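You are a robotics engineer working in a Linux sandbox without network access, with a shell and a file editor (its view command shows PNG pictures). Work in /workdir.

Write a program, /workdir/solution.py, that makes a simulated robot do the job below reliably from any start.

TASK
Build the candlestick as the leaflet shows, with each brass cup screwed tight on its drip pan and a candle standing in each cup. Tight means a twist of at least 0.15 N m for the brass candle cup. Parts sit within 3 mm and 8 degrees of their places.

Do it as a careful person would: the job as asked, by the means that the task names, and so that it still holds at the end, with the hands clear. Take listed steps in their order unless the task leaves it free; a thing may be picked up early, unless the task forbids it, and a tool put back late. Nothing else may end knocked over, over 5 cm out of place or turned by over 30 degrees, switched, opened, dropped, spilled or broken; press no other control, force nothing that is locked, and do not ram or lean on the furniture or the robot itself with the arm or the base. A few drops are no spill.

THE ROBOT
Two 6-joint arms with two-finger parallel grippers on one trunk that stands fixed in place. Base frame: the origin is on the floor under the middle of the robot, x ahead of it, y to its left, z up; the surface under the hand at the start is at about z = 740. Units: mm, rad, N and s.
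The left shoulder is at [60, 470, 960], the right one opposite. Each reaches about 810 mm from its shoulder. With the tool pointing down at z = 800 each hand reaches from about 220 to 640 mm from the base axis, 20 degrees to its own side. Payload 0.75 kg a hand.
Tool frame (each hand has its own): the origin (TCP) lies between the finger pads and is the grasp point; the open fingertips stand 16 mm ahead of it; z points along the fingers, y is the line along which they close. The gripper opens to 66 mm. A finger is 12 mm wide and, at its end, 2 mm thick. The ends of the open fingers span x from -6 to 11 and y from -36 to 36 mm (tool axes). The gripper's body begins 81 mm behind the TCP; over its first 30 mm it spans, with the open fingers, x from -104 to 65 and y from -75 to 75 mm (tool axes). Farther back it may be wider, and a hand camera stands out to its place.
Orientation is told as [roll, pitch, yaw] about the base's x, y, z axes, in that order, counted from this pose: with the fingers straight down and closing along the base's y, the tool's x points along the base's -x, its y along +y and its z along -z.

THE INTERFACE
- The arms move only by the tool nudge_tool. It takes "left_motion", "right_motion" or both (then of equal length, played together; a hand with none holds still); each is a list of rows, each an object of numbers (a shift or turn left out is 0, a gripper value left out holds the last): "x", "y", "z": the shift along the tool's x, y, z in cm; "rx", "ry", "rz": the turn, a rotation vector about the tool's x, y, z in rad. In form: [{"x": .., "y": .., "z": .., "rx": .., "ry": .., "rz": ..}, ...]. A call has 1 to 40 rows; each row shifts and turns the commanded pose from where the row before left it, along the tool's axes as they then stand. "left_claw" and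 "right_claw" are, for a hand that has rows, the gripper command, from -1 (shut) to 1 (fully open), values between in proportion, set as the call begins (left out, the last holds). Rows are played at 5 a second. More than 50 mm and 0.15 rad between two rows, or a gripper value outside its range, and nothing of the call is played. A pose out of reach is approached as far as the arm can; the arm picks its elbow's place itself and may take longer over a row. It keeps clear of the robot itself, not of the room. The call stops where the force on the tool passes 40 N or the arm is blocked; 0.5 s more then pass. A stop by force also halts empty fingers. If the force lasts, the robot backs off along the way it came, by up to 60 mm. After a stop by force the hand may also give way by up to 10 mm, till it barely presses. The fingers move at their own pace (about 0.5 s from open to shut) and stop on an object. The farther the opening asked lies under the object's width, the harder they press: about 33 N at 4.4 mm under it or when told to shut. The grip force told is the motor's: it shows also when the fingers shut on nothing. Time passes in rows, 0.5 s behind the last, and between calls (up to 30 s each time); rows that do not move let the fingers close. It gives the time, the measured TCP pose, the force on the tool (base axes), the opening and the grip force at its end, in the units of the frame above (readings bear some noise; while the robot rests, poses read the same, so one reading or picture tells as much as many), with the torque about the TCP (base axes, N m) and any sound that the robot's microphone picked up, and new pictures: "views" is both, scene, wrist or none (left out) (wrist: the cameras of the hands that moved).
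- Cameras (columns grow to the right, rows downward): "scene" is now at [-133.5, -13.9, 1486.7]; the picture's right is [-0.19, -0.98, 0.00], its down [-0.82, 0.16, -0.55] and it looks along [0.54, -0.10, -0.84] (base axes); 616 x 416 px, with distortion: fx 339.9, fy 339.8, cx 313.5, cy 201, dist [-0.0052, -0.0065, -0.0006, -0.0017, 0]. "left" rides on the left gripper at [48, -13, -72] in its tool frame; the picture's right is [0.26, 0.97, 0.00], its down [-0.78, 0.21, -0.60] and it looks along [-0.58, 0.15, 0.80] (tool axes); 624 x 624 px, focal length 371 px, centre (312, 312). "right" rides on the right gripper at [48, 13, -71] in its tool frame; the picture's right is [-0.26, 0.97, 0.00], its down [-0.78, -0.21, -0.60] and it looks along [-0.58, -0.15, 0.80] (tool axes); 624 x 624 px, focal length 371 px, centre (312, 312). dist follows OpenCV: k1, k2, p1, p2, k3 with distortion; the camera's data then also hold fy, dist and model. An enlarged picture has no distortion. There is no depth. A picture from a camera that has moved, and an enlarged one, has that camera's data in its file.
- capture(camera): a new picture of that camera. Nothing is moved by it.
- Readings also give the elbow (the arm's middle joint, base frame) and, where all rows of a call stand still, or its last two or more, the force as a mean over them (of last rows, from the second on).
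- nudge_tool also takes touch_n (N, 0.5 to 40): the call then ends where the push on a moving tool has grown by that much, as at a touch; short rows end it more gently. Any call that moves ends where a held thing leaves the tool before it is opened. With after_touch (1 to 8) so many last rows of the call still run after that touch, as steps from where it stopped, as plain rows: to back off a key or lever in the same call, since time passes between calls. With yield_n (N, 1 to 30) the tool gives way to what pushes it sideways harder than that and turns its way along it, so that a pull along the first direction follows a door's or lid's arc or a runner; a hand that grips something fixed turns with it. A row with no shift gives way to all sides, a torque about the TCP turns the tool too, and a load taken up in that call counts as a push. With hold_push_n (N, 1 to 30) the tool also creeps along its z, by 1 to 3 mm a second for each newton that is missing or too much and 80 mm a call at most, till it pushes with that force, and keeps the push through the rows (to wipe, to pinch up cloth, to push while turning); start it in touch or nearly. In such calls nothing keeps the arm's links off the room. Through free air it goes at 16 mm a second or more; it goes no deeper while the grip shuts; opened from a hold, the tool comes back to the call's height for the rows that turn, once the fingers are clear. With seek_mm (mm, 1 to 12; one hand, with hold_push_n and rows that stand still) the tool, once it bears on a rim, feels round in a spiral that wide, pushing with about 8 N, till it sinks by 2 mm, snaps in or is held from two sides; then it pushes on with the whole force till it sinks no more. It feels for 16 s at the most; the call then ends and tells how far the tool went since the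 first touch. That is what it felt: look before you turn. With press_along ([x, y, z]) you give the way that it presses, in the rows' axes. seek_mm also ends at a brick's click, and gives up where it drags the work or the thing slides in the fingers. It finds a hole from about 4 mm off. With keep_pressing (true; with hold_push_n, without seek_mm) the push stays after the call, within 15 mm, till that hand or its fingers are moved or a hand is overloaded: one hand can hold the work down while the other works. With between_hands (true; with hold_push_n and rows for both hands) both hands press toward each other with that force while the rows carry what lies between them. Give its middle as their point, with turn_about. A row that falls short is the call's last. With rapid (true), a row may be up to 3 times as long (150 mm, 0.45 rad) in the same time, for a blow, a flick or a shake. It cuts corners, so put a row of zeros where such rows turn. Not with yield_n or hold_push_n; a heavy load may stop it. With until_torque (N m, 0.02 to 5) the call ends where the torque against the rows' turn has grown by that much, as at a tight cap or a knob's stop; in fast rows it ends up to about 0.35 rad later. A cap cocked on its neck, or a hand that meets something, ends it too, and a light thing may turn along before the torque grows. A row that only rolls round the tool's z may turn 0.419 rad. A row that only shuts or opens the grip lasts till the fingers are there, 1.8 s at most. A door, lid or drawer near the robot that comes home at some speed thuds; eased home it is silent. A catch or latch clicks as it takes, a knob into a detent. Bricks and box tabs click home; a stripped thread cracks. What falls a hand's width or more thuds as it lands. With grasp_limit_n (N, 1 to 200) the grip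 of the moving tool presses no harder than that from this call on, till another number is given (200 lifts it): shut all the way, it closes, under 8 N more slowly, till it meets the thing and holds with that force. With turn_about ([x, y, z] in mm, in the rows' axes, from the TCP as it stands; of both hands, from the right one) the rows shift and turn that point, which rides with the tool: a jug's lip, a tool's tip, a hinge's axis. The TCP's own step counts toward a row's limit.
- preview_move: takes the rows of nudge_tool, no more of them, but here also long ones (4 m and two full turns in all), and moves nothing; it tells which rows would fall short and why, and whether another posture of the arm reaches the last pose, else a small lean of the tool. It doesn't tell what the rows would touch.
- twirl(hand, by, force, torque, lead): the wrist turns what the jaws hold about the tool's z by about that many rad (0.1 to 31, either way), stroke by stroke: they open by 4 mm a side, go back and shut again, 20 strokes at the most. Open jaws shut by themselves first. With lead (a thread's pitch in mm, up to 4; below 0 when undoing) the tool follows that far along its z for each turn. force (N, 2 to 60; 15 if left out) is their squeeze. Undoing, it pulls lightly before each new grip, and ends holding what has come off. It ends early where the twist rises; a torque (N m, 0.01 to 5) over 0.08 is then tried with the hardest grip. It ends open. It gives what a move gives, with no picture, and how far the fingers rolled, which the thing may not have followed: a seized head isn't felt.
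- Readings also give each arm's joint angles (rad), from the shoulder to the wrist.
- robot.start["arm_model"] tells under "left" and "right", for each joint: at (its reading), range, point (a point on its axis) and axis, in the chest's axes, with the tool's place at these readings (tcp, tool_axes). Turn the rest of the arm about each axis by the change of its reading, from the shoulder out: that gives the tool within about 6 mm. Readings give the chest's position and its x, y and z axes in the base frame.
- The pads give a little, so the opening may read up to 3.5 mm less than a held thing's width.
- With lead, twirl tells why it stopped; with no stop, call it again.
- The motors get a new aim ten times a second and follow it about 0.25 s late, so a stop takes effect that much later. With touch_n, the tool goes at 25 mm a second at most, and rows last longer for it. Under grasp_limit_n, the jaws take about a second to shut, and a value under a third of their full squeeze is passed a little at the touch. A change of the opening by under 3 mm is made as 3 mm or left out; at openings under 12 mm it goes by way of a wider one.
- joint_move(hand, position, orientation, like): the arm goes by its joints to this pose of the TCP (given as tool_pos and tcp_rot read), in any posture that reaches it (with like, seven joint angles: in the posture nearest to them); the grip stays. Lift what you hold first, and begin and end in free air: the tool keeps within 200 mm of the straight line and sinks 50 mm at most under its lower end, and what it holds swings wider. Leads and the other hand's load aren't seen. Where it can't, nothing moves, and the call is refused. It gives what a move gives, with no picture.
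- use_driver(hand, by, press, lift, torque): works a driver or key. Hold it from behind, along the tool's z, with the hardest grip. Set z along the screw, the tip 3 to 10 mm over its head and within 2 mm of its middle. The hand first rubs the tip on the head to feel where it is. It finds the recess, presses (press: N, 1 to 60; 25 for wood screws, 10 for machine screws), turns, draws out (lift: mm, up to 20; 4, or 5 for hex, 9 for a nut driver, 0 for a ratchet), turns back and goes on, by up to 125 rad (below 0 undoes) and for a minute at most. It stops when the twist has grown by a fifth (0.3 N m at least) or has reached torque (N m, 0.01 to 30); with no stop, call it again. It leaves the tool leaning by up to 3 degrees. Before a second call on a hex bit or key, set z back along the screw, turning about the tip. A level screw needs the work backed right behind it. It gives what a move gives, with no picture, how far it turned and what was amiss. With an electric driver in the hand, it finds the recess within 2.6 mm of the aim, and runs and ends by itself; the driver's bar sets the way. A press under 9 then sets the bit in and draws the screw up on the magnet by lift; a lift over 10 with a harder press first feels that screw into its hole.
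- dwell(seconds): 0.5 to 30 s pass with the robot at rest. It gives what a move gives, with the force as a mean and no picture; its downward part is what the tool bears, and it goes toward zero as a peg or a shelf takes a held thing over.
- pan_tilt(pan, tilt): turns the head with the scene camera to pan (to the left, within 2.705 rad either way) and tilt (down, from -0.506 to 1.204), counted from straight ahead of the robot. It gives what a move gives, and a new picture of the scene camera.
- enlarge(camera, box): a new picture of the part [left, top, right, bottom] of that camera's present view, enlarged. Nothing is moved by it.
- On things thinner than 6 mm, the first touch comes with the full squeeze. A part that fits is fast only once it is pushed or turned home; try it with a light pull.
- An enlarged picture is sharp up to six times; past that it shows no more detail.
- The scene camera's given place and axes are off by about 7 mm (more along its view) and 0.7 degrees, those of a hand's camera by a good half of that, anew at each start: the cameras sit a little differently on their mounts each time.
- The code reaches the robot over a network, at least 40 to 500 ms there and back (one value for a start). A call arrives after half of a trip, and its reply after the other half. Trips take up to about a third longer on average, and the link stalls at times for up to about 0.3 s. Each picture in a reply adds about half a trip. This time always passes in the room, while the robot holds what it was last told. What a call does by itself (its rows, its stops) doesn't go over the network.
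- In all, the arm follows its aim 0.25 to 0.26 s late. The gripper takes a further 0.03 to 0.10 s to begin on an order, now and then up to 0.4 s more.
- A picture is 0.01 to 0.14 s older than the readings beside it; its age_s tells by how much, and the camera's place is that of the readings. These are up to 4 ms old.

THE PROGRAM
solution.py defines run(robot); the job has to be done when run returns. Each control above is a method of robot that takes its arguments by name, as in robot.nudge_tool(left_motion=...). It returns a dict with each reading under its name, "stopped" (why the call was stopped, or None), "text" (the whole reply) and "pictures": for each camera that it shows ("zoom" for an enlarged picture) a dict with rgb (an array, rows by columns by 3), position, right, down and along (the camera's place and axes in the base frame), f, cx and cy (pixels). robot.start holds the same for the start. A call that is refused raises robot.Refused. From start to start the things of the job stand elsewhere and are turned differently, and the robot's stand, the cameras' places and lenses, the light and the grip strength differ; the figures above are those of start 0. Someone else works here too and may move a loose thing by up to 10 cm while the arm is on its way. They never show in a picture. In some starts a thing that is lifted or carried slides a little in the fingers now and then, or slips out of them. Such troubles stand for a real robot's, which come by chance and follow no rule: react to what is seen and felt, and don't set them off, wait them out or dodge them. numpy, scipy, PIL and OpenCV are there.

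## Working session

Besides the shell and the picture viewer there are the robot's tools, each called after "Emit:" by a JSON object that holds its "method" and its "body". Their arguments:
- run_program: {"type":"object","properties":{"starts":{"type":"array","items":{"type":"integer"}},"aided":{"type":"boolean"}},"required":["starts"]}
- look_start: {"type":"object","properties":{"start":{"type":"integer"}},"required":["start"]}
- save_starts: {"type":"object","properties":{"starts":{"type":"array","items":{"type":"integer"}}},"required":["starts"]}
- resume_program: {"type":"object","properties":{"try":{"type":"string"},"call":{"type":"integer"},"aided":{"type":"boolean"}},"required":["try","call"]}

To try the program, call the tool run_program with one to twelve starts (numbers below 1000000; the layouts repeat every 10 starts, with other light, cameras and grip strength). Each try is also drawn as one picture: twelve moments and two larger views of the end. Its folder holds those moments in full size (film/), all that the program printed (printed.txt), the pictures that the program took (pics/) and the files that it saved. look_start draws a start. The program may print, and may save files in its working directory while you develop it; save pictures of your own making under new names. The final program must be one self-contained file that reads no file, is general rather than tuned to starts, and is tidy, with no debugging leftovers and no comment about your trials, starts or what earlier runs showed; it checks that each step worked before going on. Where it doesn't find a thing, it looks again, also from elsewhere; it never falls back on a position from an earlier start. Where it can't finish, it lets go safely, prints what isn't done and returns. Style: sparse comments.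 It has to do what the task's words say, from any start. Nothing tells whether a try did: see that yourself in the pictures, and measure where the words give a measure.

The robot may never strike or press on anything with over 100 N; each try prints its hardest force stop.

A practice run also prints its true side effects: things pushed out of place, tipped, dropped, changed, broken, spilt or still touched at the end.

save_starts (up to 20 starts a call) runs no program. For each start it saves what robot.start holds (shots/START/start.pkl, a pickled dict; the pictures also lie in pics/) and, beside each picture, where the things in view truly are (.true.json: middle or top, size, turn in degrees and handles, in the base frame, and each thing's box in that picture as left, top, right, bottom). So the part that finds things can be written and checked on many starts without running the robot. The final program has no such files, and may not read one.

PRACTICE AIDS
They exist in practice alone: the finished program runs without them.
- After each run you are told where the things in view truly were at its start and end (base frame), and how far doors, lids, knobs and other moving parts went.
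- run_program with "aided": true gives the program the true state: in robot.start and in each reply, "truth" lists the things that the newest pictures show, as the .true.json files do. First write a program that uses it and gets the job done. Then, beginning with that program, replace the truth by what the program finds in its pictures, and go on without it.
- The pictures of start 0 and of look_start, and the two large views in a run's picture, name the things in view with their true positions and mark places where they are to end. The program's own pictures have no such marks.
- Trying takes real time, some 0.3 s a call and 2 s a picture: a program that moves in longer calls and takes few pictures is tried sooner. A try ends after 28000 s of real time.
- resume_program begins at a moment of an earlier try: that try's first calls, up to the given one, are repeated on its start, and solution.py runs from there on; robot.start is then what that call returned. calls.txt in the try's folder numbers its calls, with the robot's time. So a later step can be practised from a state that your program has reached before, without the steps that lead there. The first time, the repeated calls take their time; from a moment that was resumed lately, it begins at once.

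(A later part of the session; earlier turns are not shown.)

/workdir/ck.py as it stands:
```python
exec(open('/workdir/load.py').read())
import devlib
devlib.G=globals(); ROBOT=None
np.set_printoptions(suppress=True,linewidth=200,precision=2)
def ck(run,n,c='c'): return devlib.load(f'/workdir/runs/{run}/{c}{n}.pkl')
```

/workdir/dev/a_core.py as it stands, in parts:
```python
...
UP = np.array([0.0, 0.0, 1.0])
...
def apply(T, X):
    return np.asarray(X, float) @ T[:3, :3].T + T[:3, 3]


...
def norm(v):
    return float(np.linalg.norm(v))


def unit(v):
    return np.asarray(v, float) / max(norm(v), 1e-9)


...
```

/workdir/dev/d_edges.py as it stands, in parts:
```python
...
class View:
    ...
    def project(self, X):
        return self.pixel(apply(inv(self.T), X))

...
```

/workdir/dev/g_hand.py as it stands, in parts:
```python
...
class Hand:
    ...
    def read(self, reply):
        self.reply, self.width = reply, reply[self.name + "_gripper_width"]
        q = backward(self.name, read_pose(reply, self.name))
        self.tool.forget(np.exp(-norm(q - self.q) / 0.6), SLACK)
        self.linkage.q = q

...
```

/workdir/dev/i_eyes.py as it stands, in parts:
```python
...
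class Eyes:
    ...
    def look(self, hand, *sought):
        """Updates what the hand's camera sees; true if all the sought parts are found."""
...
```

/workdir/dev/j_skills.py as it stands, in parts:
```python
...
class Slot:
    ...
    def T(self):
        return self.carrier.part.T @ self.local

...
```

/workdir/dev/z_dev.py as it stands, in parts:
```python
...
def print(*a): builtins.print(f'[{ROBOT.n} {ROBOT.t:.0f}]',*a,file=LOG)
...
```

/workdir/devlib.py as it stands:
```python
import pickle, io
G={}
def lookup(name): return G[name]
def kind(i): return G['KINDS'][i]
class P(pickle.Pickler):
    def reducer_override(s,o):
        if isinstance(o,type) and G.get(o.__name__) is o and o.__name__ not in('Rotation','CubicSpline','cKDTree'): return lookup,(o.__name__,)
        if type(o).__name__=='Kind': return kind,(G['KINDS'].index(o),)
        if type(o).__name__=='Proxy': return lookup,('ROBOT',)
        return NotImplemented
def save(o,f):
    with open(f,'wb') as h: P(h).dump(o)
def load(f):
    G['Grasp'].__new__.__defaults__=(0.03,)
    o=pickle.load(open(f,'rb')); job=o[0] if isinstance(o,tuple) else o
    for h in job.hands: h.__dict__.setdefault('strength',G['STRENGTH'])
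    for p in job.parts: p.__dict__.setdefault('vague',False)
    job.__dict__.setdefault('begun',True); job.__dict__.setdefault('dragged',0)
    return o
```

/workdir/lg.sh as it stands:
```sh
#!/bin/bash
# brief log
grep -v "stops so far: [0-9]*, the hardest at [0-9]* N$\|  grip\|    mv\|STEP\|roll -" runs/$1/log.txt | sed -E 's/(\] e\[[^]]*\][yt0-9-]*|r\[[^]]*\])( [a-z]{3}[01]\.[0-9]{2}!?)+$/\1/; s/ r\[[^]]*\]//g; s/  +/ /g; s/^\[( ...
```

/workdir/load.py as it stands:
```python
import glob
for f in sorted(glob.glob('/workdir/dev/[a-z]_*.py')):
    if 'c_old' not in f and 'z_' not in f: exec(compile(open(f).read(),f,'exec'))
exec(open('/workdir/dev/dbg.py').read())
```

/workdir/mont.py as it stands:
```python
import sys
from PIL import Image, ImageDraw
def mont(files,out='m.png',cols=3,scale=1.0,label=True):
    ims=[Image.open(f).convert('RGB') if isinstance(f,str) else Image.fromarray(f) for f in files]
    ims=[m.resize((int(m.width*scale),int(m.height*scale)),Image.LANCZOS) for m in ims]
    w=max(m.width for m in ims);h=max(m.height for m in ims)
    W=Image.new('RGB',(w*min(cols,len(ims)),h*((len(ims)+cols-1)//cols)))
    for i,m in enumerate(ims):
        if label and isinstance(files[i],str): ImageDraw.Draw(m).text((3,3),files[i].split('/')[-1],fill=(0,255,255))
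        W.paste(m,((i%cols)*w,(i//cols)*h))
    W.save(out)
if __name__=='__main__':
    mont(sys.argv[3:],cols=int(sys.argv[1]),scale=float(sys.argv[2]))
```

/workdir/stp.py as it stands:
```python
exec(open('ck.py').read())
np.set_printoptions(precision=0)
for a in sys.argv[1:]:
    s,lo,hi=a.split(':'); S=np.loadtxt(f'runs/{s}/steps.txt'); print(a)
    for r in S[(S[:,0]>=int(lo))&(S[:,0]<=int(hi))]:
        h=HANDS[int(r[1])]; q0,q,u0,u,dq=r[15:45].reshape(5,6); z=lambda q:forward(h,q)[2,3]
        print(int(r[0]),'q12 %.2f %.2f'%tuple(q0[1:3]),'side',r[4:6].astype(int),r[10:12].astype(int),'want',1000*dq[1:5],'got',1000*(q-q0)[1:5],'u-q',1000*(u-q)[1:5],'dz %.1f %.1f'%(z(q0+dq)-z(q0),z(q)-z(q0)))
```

```bash
cd /workdir; python3 stp.py 027_start19:463:467 027_start19:478:485 | cut -c1-160; python3 - <<'EOF'
exec(open('ck.py').read())
import glob
S=np.vstack([np.loadtxt(f) for f in glob.glob('runs/027_*/steps.txt')])
q0,q,u0,u,dq=S[:,15:45].reshape(-1,5,6).transpose(1,0,2); s0,s1=S[:,3:9],S[:,9:15]
e=(q-q0-dq)*1000
def st(n,m): print('%-34s n %4d  e1 %.1f±%.1f  e2 %.1f±%.1f u-q1 %.1f±%.1f'%(n,m.sum(),e[m,1].mean(),e[m,1].std(),e[m,2].mean(),e[m,2].std(),1000*(u-q)[m,1].mean(),1000*(u-q)[m,1].std()))
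for lo,hi in((0,.7),(.7,1.3),(1.3,3)):
    b=(q0[:,2]>lo)&(q0[:,2]<hi); print('elbow',lo,hi)
    st('hold, up side',b&(np.abs(dq[:,1])<3e-4)&(s1[:,1]==0))
    st('hold, down side',b&(np.abs(dq[:,1])<3e-4)&(s1[:,1]==1))
    st('up, up side',b&(dq[:,1]<-3e-4)&(s0[:,1]==0))
    st('reverse to down',b&(s0[:,1]==0)&(s1[:,1]==1))
    st('reverse to up',b&(s0[:,1]==1)&(s1[:,1]==0))
    st('down, down',b&(dq[:,1]>3e-4)&(s0[:,1]==1))
EOF
```

```text
027_start19:463:467
463 q12 -0.62 0.66 side [0 1] [0 1] want [  0.  11.   2. -11.] got [-2.  6.  7. -9.] u-q [-27.  -7.   1.   7.] dz -3.3 -0.9
464 q12 -0.62 0.67 side [0 1] [0 1] want [  0.  12.  -2. -10.] got [-0. 12. -1. -9.] u-q [-27.  -6.  -4.   7.] dz -3.6 -3.5
465 q12 -0.62 0.68 side [0 1] [0 1] want [  0.  12.  -1. -13.] got [-2.  5. -1. -7.] u-q [-25.   1.  -4.   0.] dz -3.6 -0.5
466 q12 -0.62 0.69 side [0 1] [0 1] want [  0.  12.  -0. -11.] got [  0.  15.   1. -13.] u-q [-25.  -2.  -5.   3.] dz -3.5 -4.6
467 q12 -0.62 0.70 side [0 1] [0 1] want [  0.  11.  -0. -13.] got [ -0.   5.  -2. -12.] u-q [-25.   4.  -2.   2.] dz -3.3 -1.5
027_start19:478:485
478 q12 -0.62 0.67 side [0 1] [0 1] want [  0.  11.   0. -12.] got [-0.  2. -1. -4.] u-q [-31.  11.  -3.  -7.] dz -3.3 -0.4
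479 q12 -0.62 0.67 side [0 1] [0 1] want [  0.  11.   0. -11.] got [ -1.  30.   1. -27.] u-q [-30.  -8.   2.   9.] dz -3.2 -8.5
480 q12 -0.62 0.70 side [0 1] [0 1] want [  0.  11.   1. -16.] got [-2.  2.  1. -4.] u-q [-29.   1.   2.  -2.] dz -3.4 0.2
481 q12 -0.62 0.70 side [0 1] [0 1] want [  0.  11.   1. -14.] got [  1.   9.   0. -17.] u-q [-29.   4.   2.   1.] dz -3.4 -3.0
482 q12 -0.62 0.71 side [0 1] [0 1] want [ 0. 12.  0. -9.] got [ -2.  24.  -0. -19.] u-q [-27.  -8.   2.  11.] dz -3.5 -6.1
483 q12 -0.62 0.73 side [0 1] [0 1] want [  0.  10.   0. -13.] got [ 1.  1. -1. -3.] u-q [-28.   1.   3.   0.] dz -2.9 -0.5
484 q12 -0.62 0.74 side [0 1] [0 1] want [  0.  12.   0. -15.] got [ -1.  16.   4. -20.] u-q [-27.  -3.  -0.   5.] dz -3.7 -4.2
485 q12 -0.62 0.75 side [0 1] [0 1] want [  0.  12.  -1. -13.] got [-1.  2. -1. -3.] u-q [-26.   6.  -6.  -4.] dz -3.4 -0.2
elbow 0 0.7
hold, up side                      n  655  e1 -1.1±1.9  e2 -0.1±7.5 u-q1 -31.9±8.6
hold, down side                    n  201  e1 1.2±2.4  e2 -0.3±6.0 u-q1 1.8±15.4
up, up side                        n  174  e1 -1.3±2.9  e2 1.4±8.9 u-q1 -32.3±10.0
reverse to down                    n    9  e1 4.0±7.1  e2 4.3±12.0 u-q1 -0.4±12.6
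reverse to up                      n    1  e1 5.4±0.0  e2 -18.3±0.0 u-q1 -31.8±0.0
down, down                         n  382  e1 -0.1±3.1  e2 -0.0±6.8 u-q1 3.4±12.0
elbow 0.7 1.3
hold, up side                      n  467  e1 -0.8±1.2  e2 -0.4±5.4 u-q1 -25.8±8.9
hold, down side                    n  388  e1 0.8±1.2  e2 0.4±2.8 u-q1 4.7±7.2
up, up side                        n    5  e1 -2.6±3.0  e2 3.8±7.0 u-q1 -25.6±2.8
reverse to down                    n   33  e1 -0.5±3.8  e2 3.2±4.7 u-q1 8.2±4.3
reverse to up                      n    1  e1 3.3±0.0  e2 -9.3±0.0 u-q1 -35.9±0.0
down, down                         n 1611  e1 -0.3±2.4  e2 -0.3±3.9 u-q1 6.6±7.8
elbow 1.3 3
hold, up side                      n    0  e1 nan±nan  e2 nan±nan u-q1 nan±nan
hold, down side                    n  173  e1 1.0±1.3  e2 0.5±1.8 u-q1 8.1±7.5
up, up side                        n    2  e1 -2.7±0.3  e2 4.5±0.7 u-q1 -34.7±0.6
reverse to down                    n    8  e1 -4.2±3.4  e2 0.1±2.3 u-q1 11.5±4.1
reverse to up                      n    0  e1 nan±nan  e2 nan±nan u-q1 nan±nan
down, down                         n  909  e1 -0.8±2.5  e2 0.1±2.2 u-q1 11.6±7.1<stdin>:6: RuntimeWarning: Mean of empty slice.
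numpy/_core/_methods.py:144: RuntimeWarning: invalid value encountered in scalar divide
  ret = ret.dtype.type(ret / rcount)
numpy/_core/_methods.py:222: RuntimeWarning: Degrees of freedom <= 0 for slice
  ret = _var(a, axis=axis, dtype=dtype, out=out, ddof=ddof,
numpy/_core/_methods.py:180: RuntimeWarning: invalid value encountered in divide
  arrmean = um.true_divide(arrmean, div, out=arrmean,
numpy/_core/_methods.py:214: RuntimeWarning: invalid value encountered in scalar divide
  ret = ret.dtype.type(ret / rcount)
```

```bash
cd /workdir; grep -v "stops so far" runs/027_start14/log.txt | awk -F'[][ ]' '$2>=205 && $2<=228' | cut -c1-210; for c in 18:431 18:1011 11:128; do s=${c%:*}; n=${c#*:}; echo "== $c"; ./lg.sh 027_start$s 170 | awk -v n=$n '$1>=n-12 && $1<=n+12' | tail -12; done; python3 mont.py 3 0.7 runs/027_start18/o431.jpg runs/027_start18/o1010.jpg runs/027_start11/o128.jpg
```

```text
[205 454]   look r foo0.81/125 d[-0.  -0.2 -0.2] r[ 0.1  0.  19.5] e[ 0.1 -0.5 -0.3]y-41 spa0.96 sho0.81 pan0.00!
[205 454] STEP cpu 107 wall 1011 rss 178
[205 454] RECOVER right None
[205 454] PICK left foot rest 0 [487.1 -15.5 818.7] open 35.6 tilt 36 q [-0.9 -0.5  1.   0.3  0.5 -0.4]
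[207 462]   look l foo0.78/163 d[-0.1 -1.1 -0.2] r[ -0.   -0.1 -19.9] e[ 0.5 -1.3 -0.4]y29 spa0.97 cup1.00 rac0.95 cup0.00! can0.00! cup0.00!
[207 462] STEP cpu 107 wall 1025 rss 178
[207 462] RECOVER left None
[207 462] PICK right foot rest 0 [487.5 -16.3 818.6] open 35.6 tilt 20 q [ 0.8 -0.5  0.8 -0.1  0.9  0.3]
[209 471]   look r foo0.78/126 d[-0.7  0.9  0.1] r[ 0.1  0.1 10.5] e[ 0.1 -0.7 -0.3]y40 spa0.99 sho0.79 pan0.00!
[209 471] STEP cpu 107 wall 1037 rss 178
[209 471] RECOVER right None
[209 471] PICK right foot rest 0 [487.1 -15.7 818.7] open 35.6 tilt 20 q [ 0.8 -0.5  0.8  0.   0.9  0.1]
[210 473]   look r foo0.80/117 d[-0.1 -0.3  0.2] r[ 0.1  0.  24.4] e[-0.2 -1.  -0.1]y-26 spa0.96 sho0.82 pan0.00!
[210 473] STEP cpu 108 wall 1040 rss 178
[210 473] RECOVER right None
[210 473] PICK left foot rest 0 [486.8 -16.  818.9] open 35.6 tilt 36 q [-0.9 -0.4  0.9  0.6  0.7 -0.9]
[212 482]   look l foo0.81/151 d[ 0.2 -0.3 -0. ] r[-0.  -0.1 -3.2] e[-0.2 -1.2 -0.1]y-29 spa0.96 rac1.00 sho0.92 can1.00!
[217 488]   sink True -0.2,-0.3,9.0 0.7,-0.3,5.6 1.0,-0.9,4.3 -0.1,-0.7,-1.6 Fz 2.2
[218 490]   grip 0 -> 12.5 24.8
[219 492]   grip 35.6 -> 35.5 0.1
[219 492] Trying again: the fingers did not shut on the foot.
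[219 492] STEP cpu 108 wall 1061 rss 178
[219 492] RECOVER left None
[220 494] PICK left foot rest 0 [486.8 -16.2 818.9] open 35.6 tilt 28 q [-0.9 -0.4  0.7  0.3  0.9 -0.6]
[221 496]   look l foo0.86/138 d[-0.4  0.1 -0.1] r[-0.1 -0.  26.9] e[-0.4 -0.9 -0.1]y-2 spa0.99 sho0.91 rac0.00! can0.00!
[221 496] STEP cpu 108 wall 1069 rss 178
[221 496] RECOVER left None
[221 496] PICK right foot rest 0 [486.6 -15.9 818.9] open 35.6 tilt 20 q [ 0.7 -0.4  0.6  0.3  1.1 -1. ]
[223 505]   look r foo0.72/114 d[ 0.4 -0.2 -0.2] r[0.1 0.  0.1] e[-0.1 -1.2 -0.2]y-2 sho0.00! lon1.00! can0.93 pan0.96 pan0.00!
[227 511]   sink True -0.9,-1.2,8.2 1.2,2.2,6.2 1.2,-2.4,-0.8 -0.4,-0.0,-0.1 Fz 0.7
[228 512]   grip 0 -> 9.8 25.3
== 18:431
420 PICK left short arm rest 0 [603.1 85.2 767.4] open 42.8 tilt 44 q [-0.7 -0.5 1.1 0.7 0.3 2.3]
422 look l sho0.93/86 d[-0.1 0.3 -0.6] e[ 3. -1.7 0.4]y-0
427 sink True -2.1,0.6,5.7 .. -0.3,0.9,-1.1 0.4,0.2,-0.3 Fz 2.0
429 FIT short arm [316.5 -51.8 852.6]
431 look l sho0.46!/57 d[-0. -0. 0.] e[3.5 0.3 4.1]y0t4 foo0.97/29 d[0.1 0.4 0.1] e[ 1.6 -0.6 -0.3]y-1
431 Trying again: the short arm is not seen in the fingers.
431 RECOVER left short arm
432 DOWN [603. 85.3 762.3] rest 0
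434 look l sho0.92/139 d[ 2.4 -1.3 -4. ] e[ 3.4 -1.8 -0.4]y-0t4
440 sink False -2.3,-1.4,9.7 .. -0.9,-3.0,1.0 -0.5,-3.5,0.8 Fz 2.4
443 look l sho0.95/83 d[ 0.5 0.1 -0.3] e[ 2.3 -2. 0.5]y-0
443 PICK left short arm rest 0 [603.3 81. 767.5] open 42.8 tilt 44 q [-0.7 -0.5 1. 0.7 0.3 2.3]
== 18:1011
1008 sink False 1.0,1.1,13.7 .. 1.0,1.2,1.4 1.0,1.2,1.5 Fz 0.6
1008 height -0.3 lateral [ 1.4 -0. ]
1010 look r can0.40!/17 d[0.3 0.1 0.4] e[3.8 1.4 3.3]
1011 Trying again: the candle does not sit in its place.
1011 RECOVER right None
1011 INSPECT candle [387.4 41.9 837.1]
1011 PEER [389.8 45.4 876.3] (0.0,)
1013 look l can0.77/44 d[ 1. 0.7 -2.4] e[ 2.3 -0.7 1. ]
1013 PICK right candle rest 0 [ 297.3 -338.7 779.4] open 37.8 tilt 10 q [ 0.3 -1.2 2.2 0.4 0.6 1.2]
1015 look r can0.96/49 d[-0. -0.3 0.1] e[ 1.3 -0.9 0.4]
1021 sink True 1.0,2.0,10.8 .. -1.2,-0.4,0.4 -0.6,-0.5,-0.4 Fz 3.1
1023 FIT candle [ 244.9 -144.2 832.5]
== 11:128
120 look r cup0.83/95 d[0.1 0.3 0.5]
124 sink True 1.4,0.2,6.3 .. 1.8,2.8,2.7 1.7,2.7,0.5 Fz 2.9
126 look r cup0.86/112 d[-1.5 -0.7 0.1]
126 PICK left cup rest 1 [ 307.5 -103.9 753.3] open 43.5 tilt 46 q [-1. -0.5 1.2 -1.3 0.4 1.6]
128 look l cup0.00!/0 d[ 0.3 0.3 -0. ]
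128 adopt: unknown ['cup']
128 Trying again: the cup is not where it was.
128 RECOVER left None
135 adopt: unknown []
135 PICK left cup rest 1 [349.8 -19.3 753.3] open 43.5 tilt 0 q [-1. -0.3 0.6 0. 1.3 -0.7]
136 look l cup1.00/74 d[-0.3 0.6 -0.7]
136 adopt: unknown []
```

View /workdir/m.png

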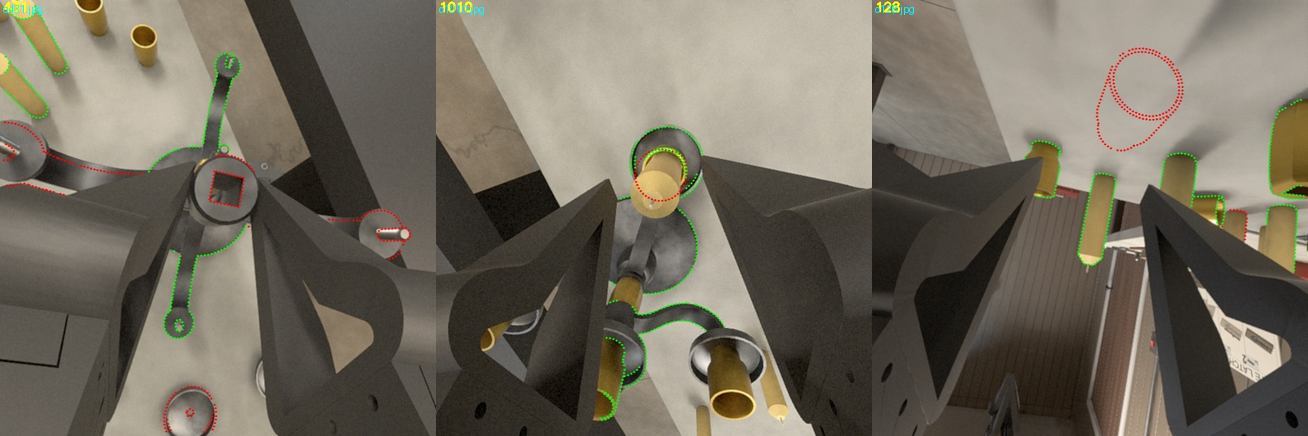

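```bash
cd /workdir; for s in 10 11 12 13 14 15 16 17 18 19; do echo -n "$s: "; grep -E "look . foo|grip 0 -> (8|9|10|11|12|13)\." runs/027_start$s/log.txt | sed -E 's/^\[([0-9]+) [0-9]+\] +look (.) foo([0-9.]+)[^e]* e\[[^]]*\](y[-0-9]+).*/\1\2:\4/; s/.*grip 0 -> ([0-9.]+) .*/G\1/' | tr '\n' ' '; grep -A2 "FIT ball" runs/027_start$s/log.txt | grep -o "foo[0-9.!/]* d[^y]*y[-0-9]*" | grep -o "y[-0-9]*$" | tr '\n' ' '; echo; done; cat > fy.py <<'EOF'
exec(open('ck.py').read())
ims=[]
for a in sys.argv[1:]:
    run,n=a.split(':'); job,hand,sought=ck('027_start'+run,int(n),'k'); part=job.foot
    job.look(hand,part); v=job.view; X=apply(part.T,UP*105); u=v.project(X); d=unit(v.project(X+10*UP)-u); k=2.2*norm(X-v.T[:3,3])/150
    R=k*np.array([[-d[1],d[0]],[-d[0],-d[1]]]); M=np.c_[R,np.array([100,330])-R@u]
    im=cv2.warpAffine((255*(v.rgb/255.)**.55).astype(np.uint8),M,(200,700),flags=cv2.INTER_CUBIC); cv2.putText(im,a,(4,16),0,.6,(255,255,0),2); ims.append(im)
cv2.imwrite('m.png',np.hstack(ims)[...,::-1])
EOF
python3 fy.py 14:205 14:207 14:209 14:210 14:212 14:221 14:223
```

```text
10: 185r:y-2 186r:y-1 G9.8 197r:y4 y4 y3 
11: [12 42]   look l foo1.00 lon0.88 can0.94 bal0.92 rac0.94 250l:y12 251l:y3 G10.0 262l:y5 y5 y5 y5 y5 y5 y5 y5 y4 
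12: [10 33]   look l foo0.92 lon0.85 pan0.72 cup1.00 bal0.00! can0.98 rac1.00 [12 44]   look l foo0.92 pan0.65 lon0.82 bal0.92 235l:y3 236l:y1 G9.9 247l:y-1 y-1 y-1 
13: [12 44]   look l foo0.94 lon0.86 pan0.54! pan0.61 162l:y7 164r:y3 G9.6 177r:y-5 y-5 
14: [12 44]   look l foo0.94 can1.00 lon0.87 cup1.00 pan0.74 [16 62]   look r foo0.94 lon0.92 cup1.00 spa0.95 bal1.00 205r:y-41 207l:y29 209r:y40 210r:y-26 212l:y-29 G12.5 221l:y-2 223r:y-2 G9.8 232r:y1 y1 y1 
15: [12 50]   look l foo0.97 lon0.91 can1.00 can1.00 can1.00 cup0.98 can0.98 200l:y-2 201l:y0 G9.9 208l:y-1 y-2 y-2 
16: 145l:y-12 G10.9 157l:y-0 y-0 y-0 
17: [11 39]   look l foo0.94 pan0.52! pan0.97 214l:y5 215l:y2 G9.9 227l:y1 y0 y0 
18: [16 67]   look r foo0.93 lon0.94 cup0.94 sho0.80! 287r:y-2 G9.8 296r:y-4 y-3 y-2 
19: [10 34]   look l foo1.00 lon0.87 pan0.78 pan0.66 pan0.95 pan0.97 sho0.83 [12 44]   look l foo0.95 pan0.72 pan0.85 lon0.87 [14 53]   look r foo0.96 cup1.00 rac1.00 cup1.00 spa0.97 pan0.71! bal0.00! [16 64]   look r foo0.95 lon0.92 cup1.00 153r:y-4 154r:y-2 G10.1 163r:y0 y0 y0 y-1 y-1 y-0 y-0 y-0 y-0 y-0 
```

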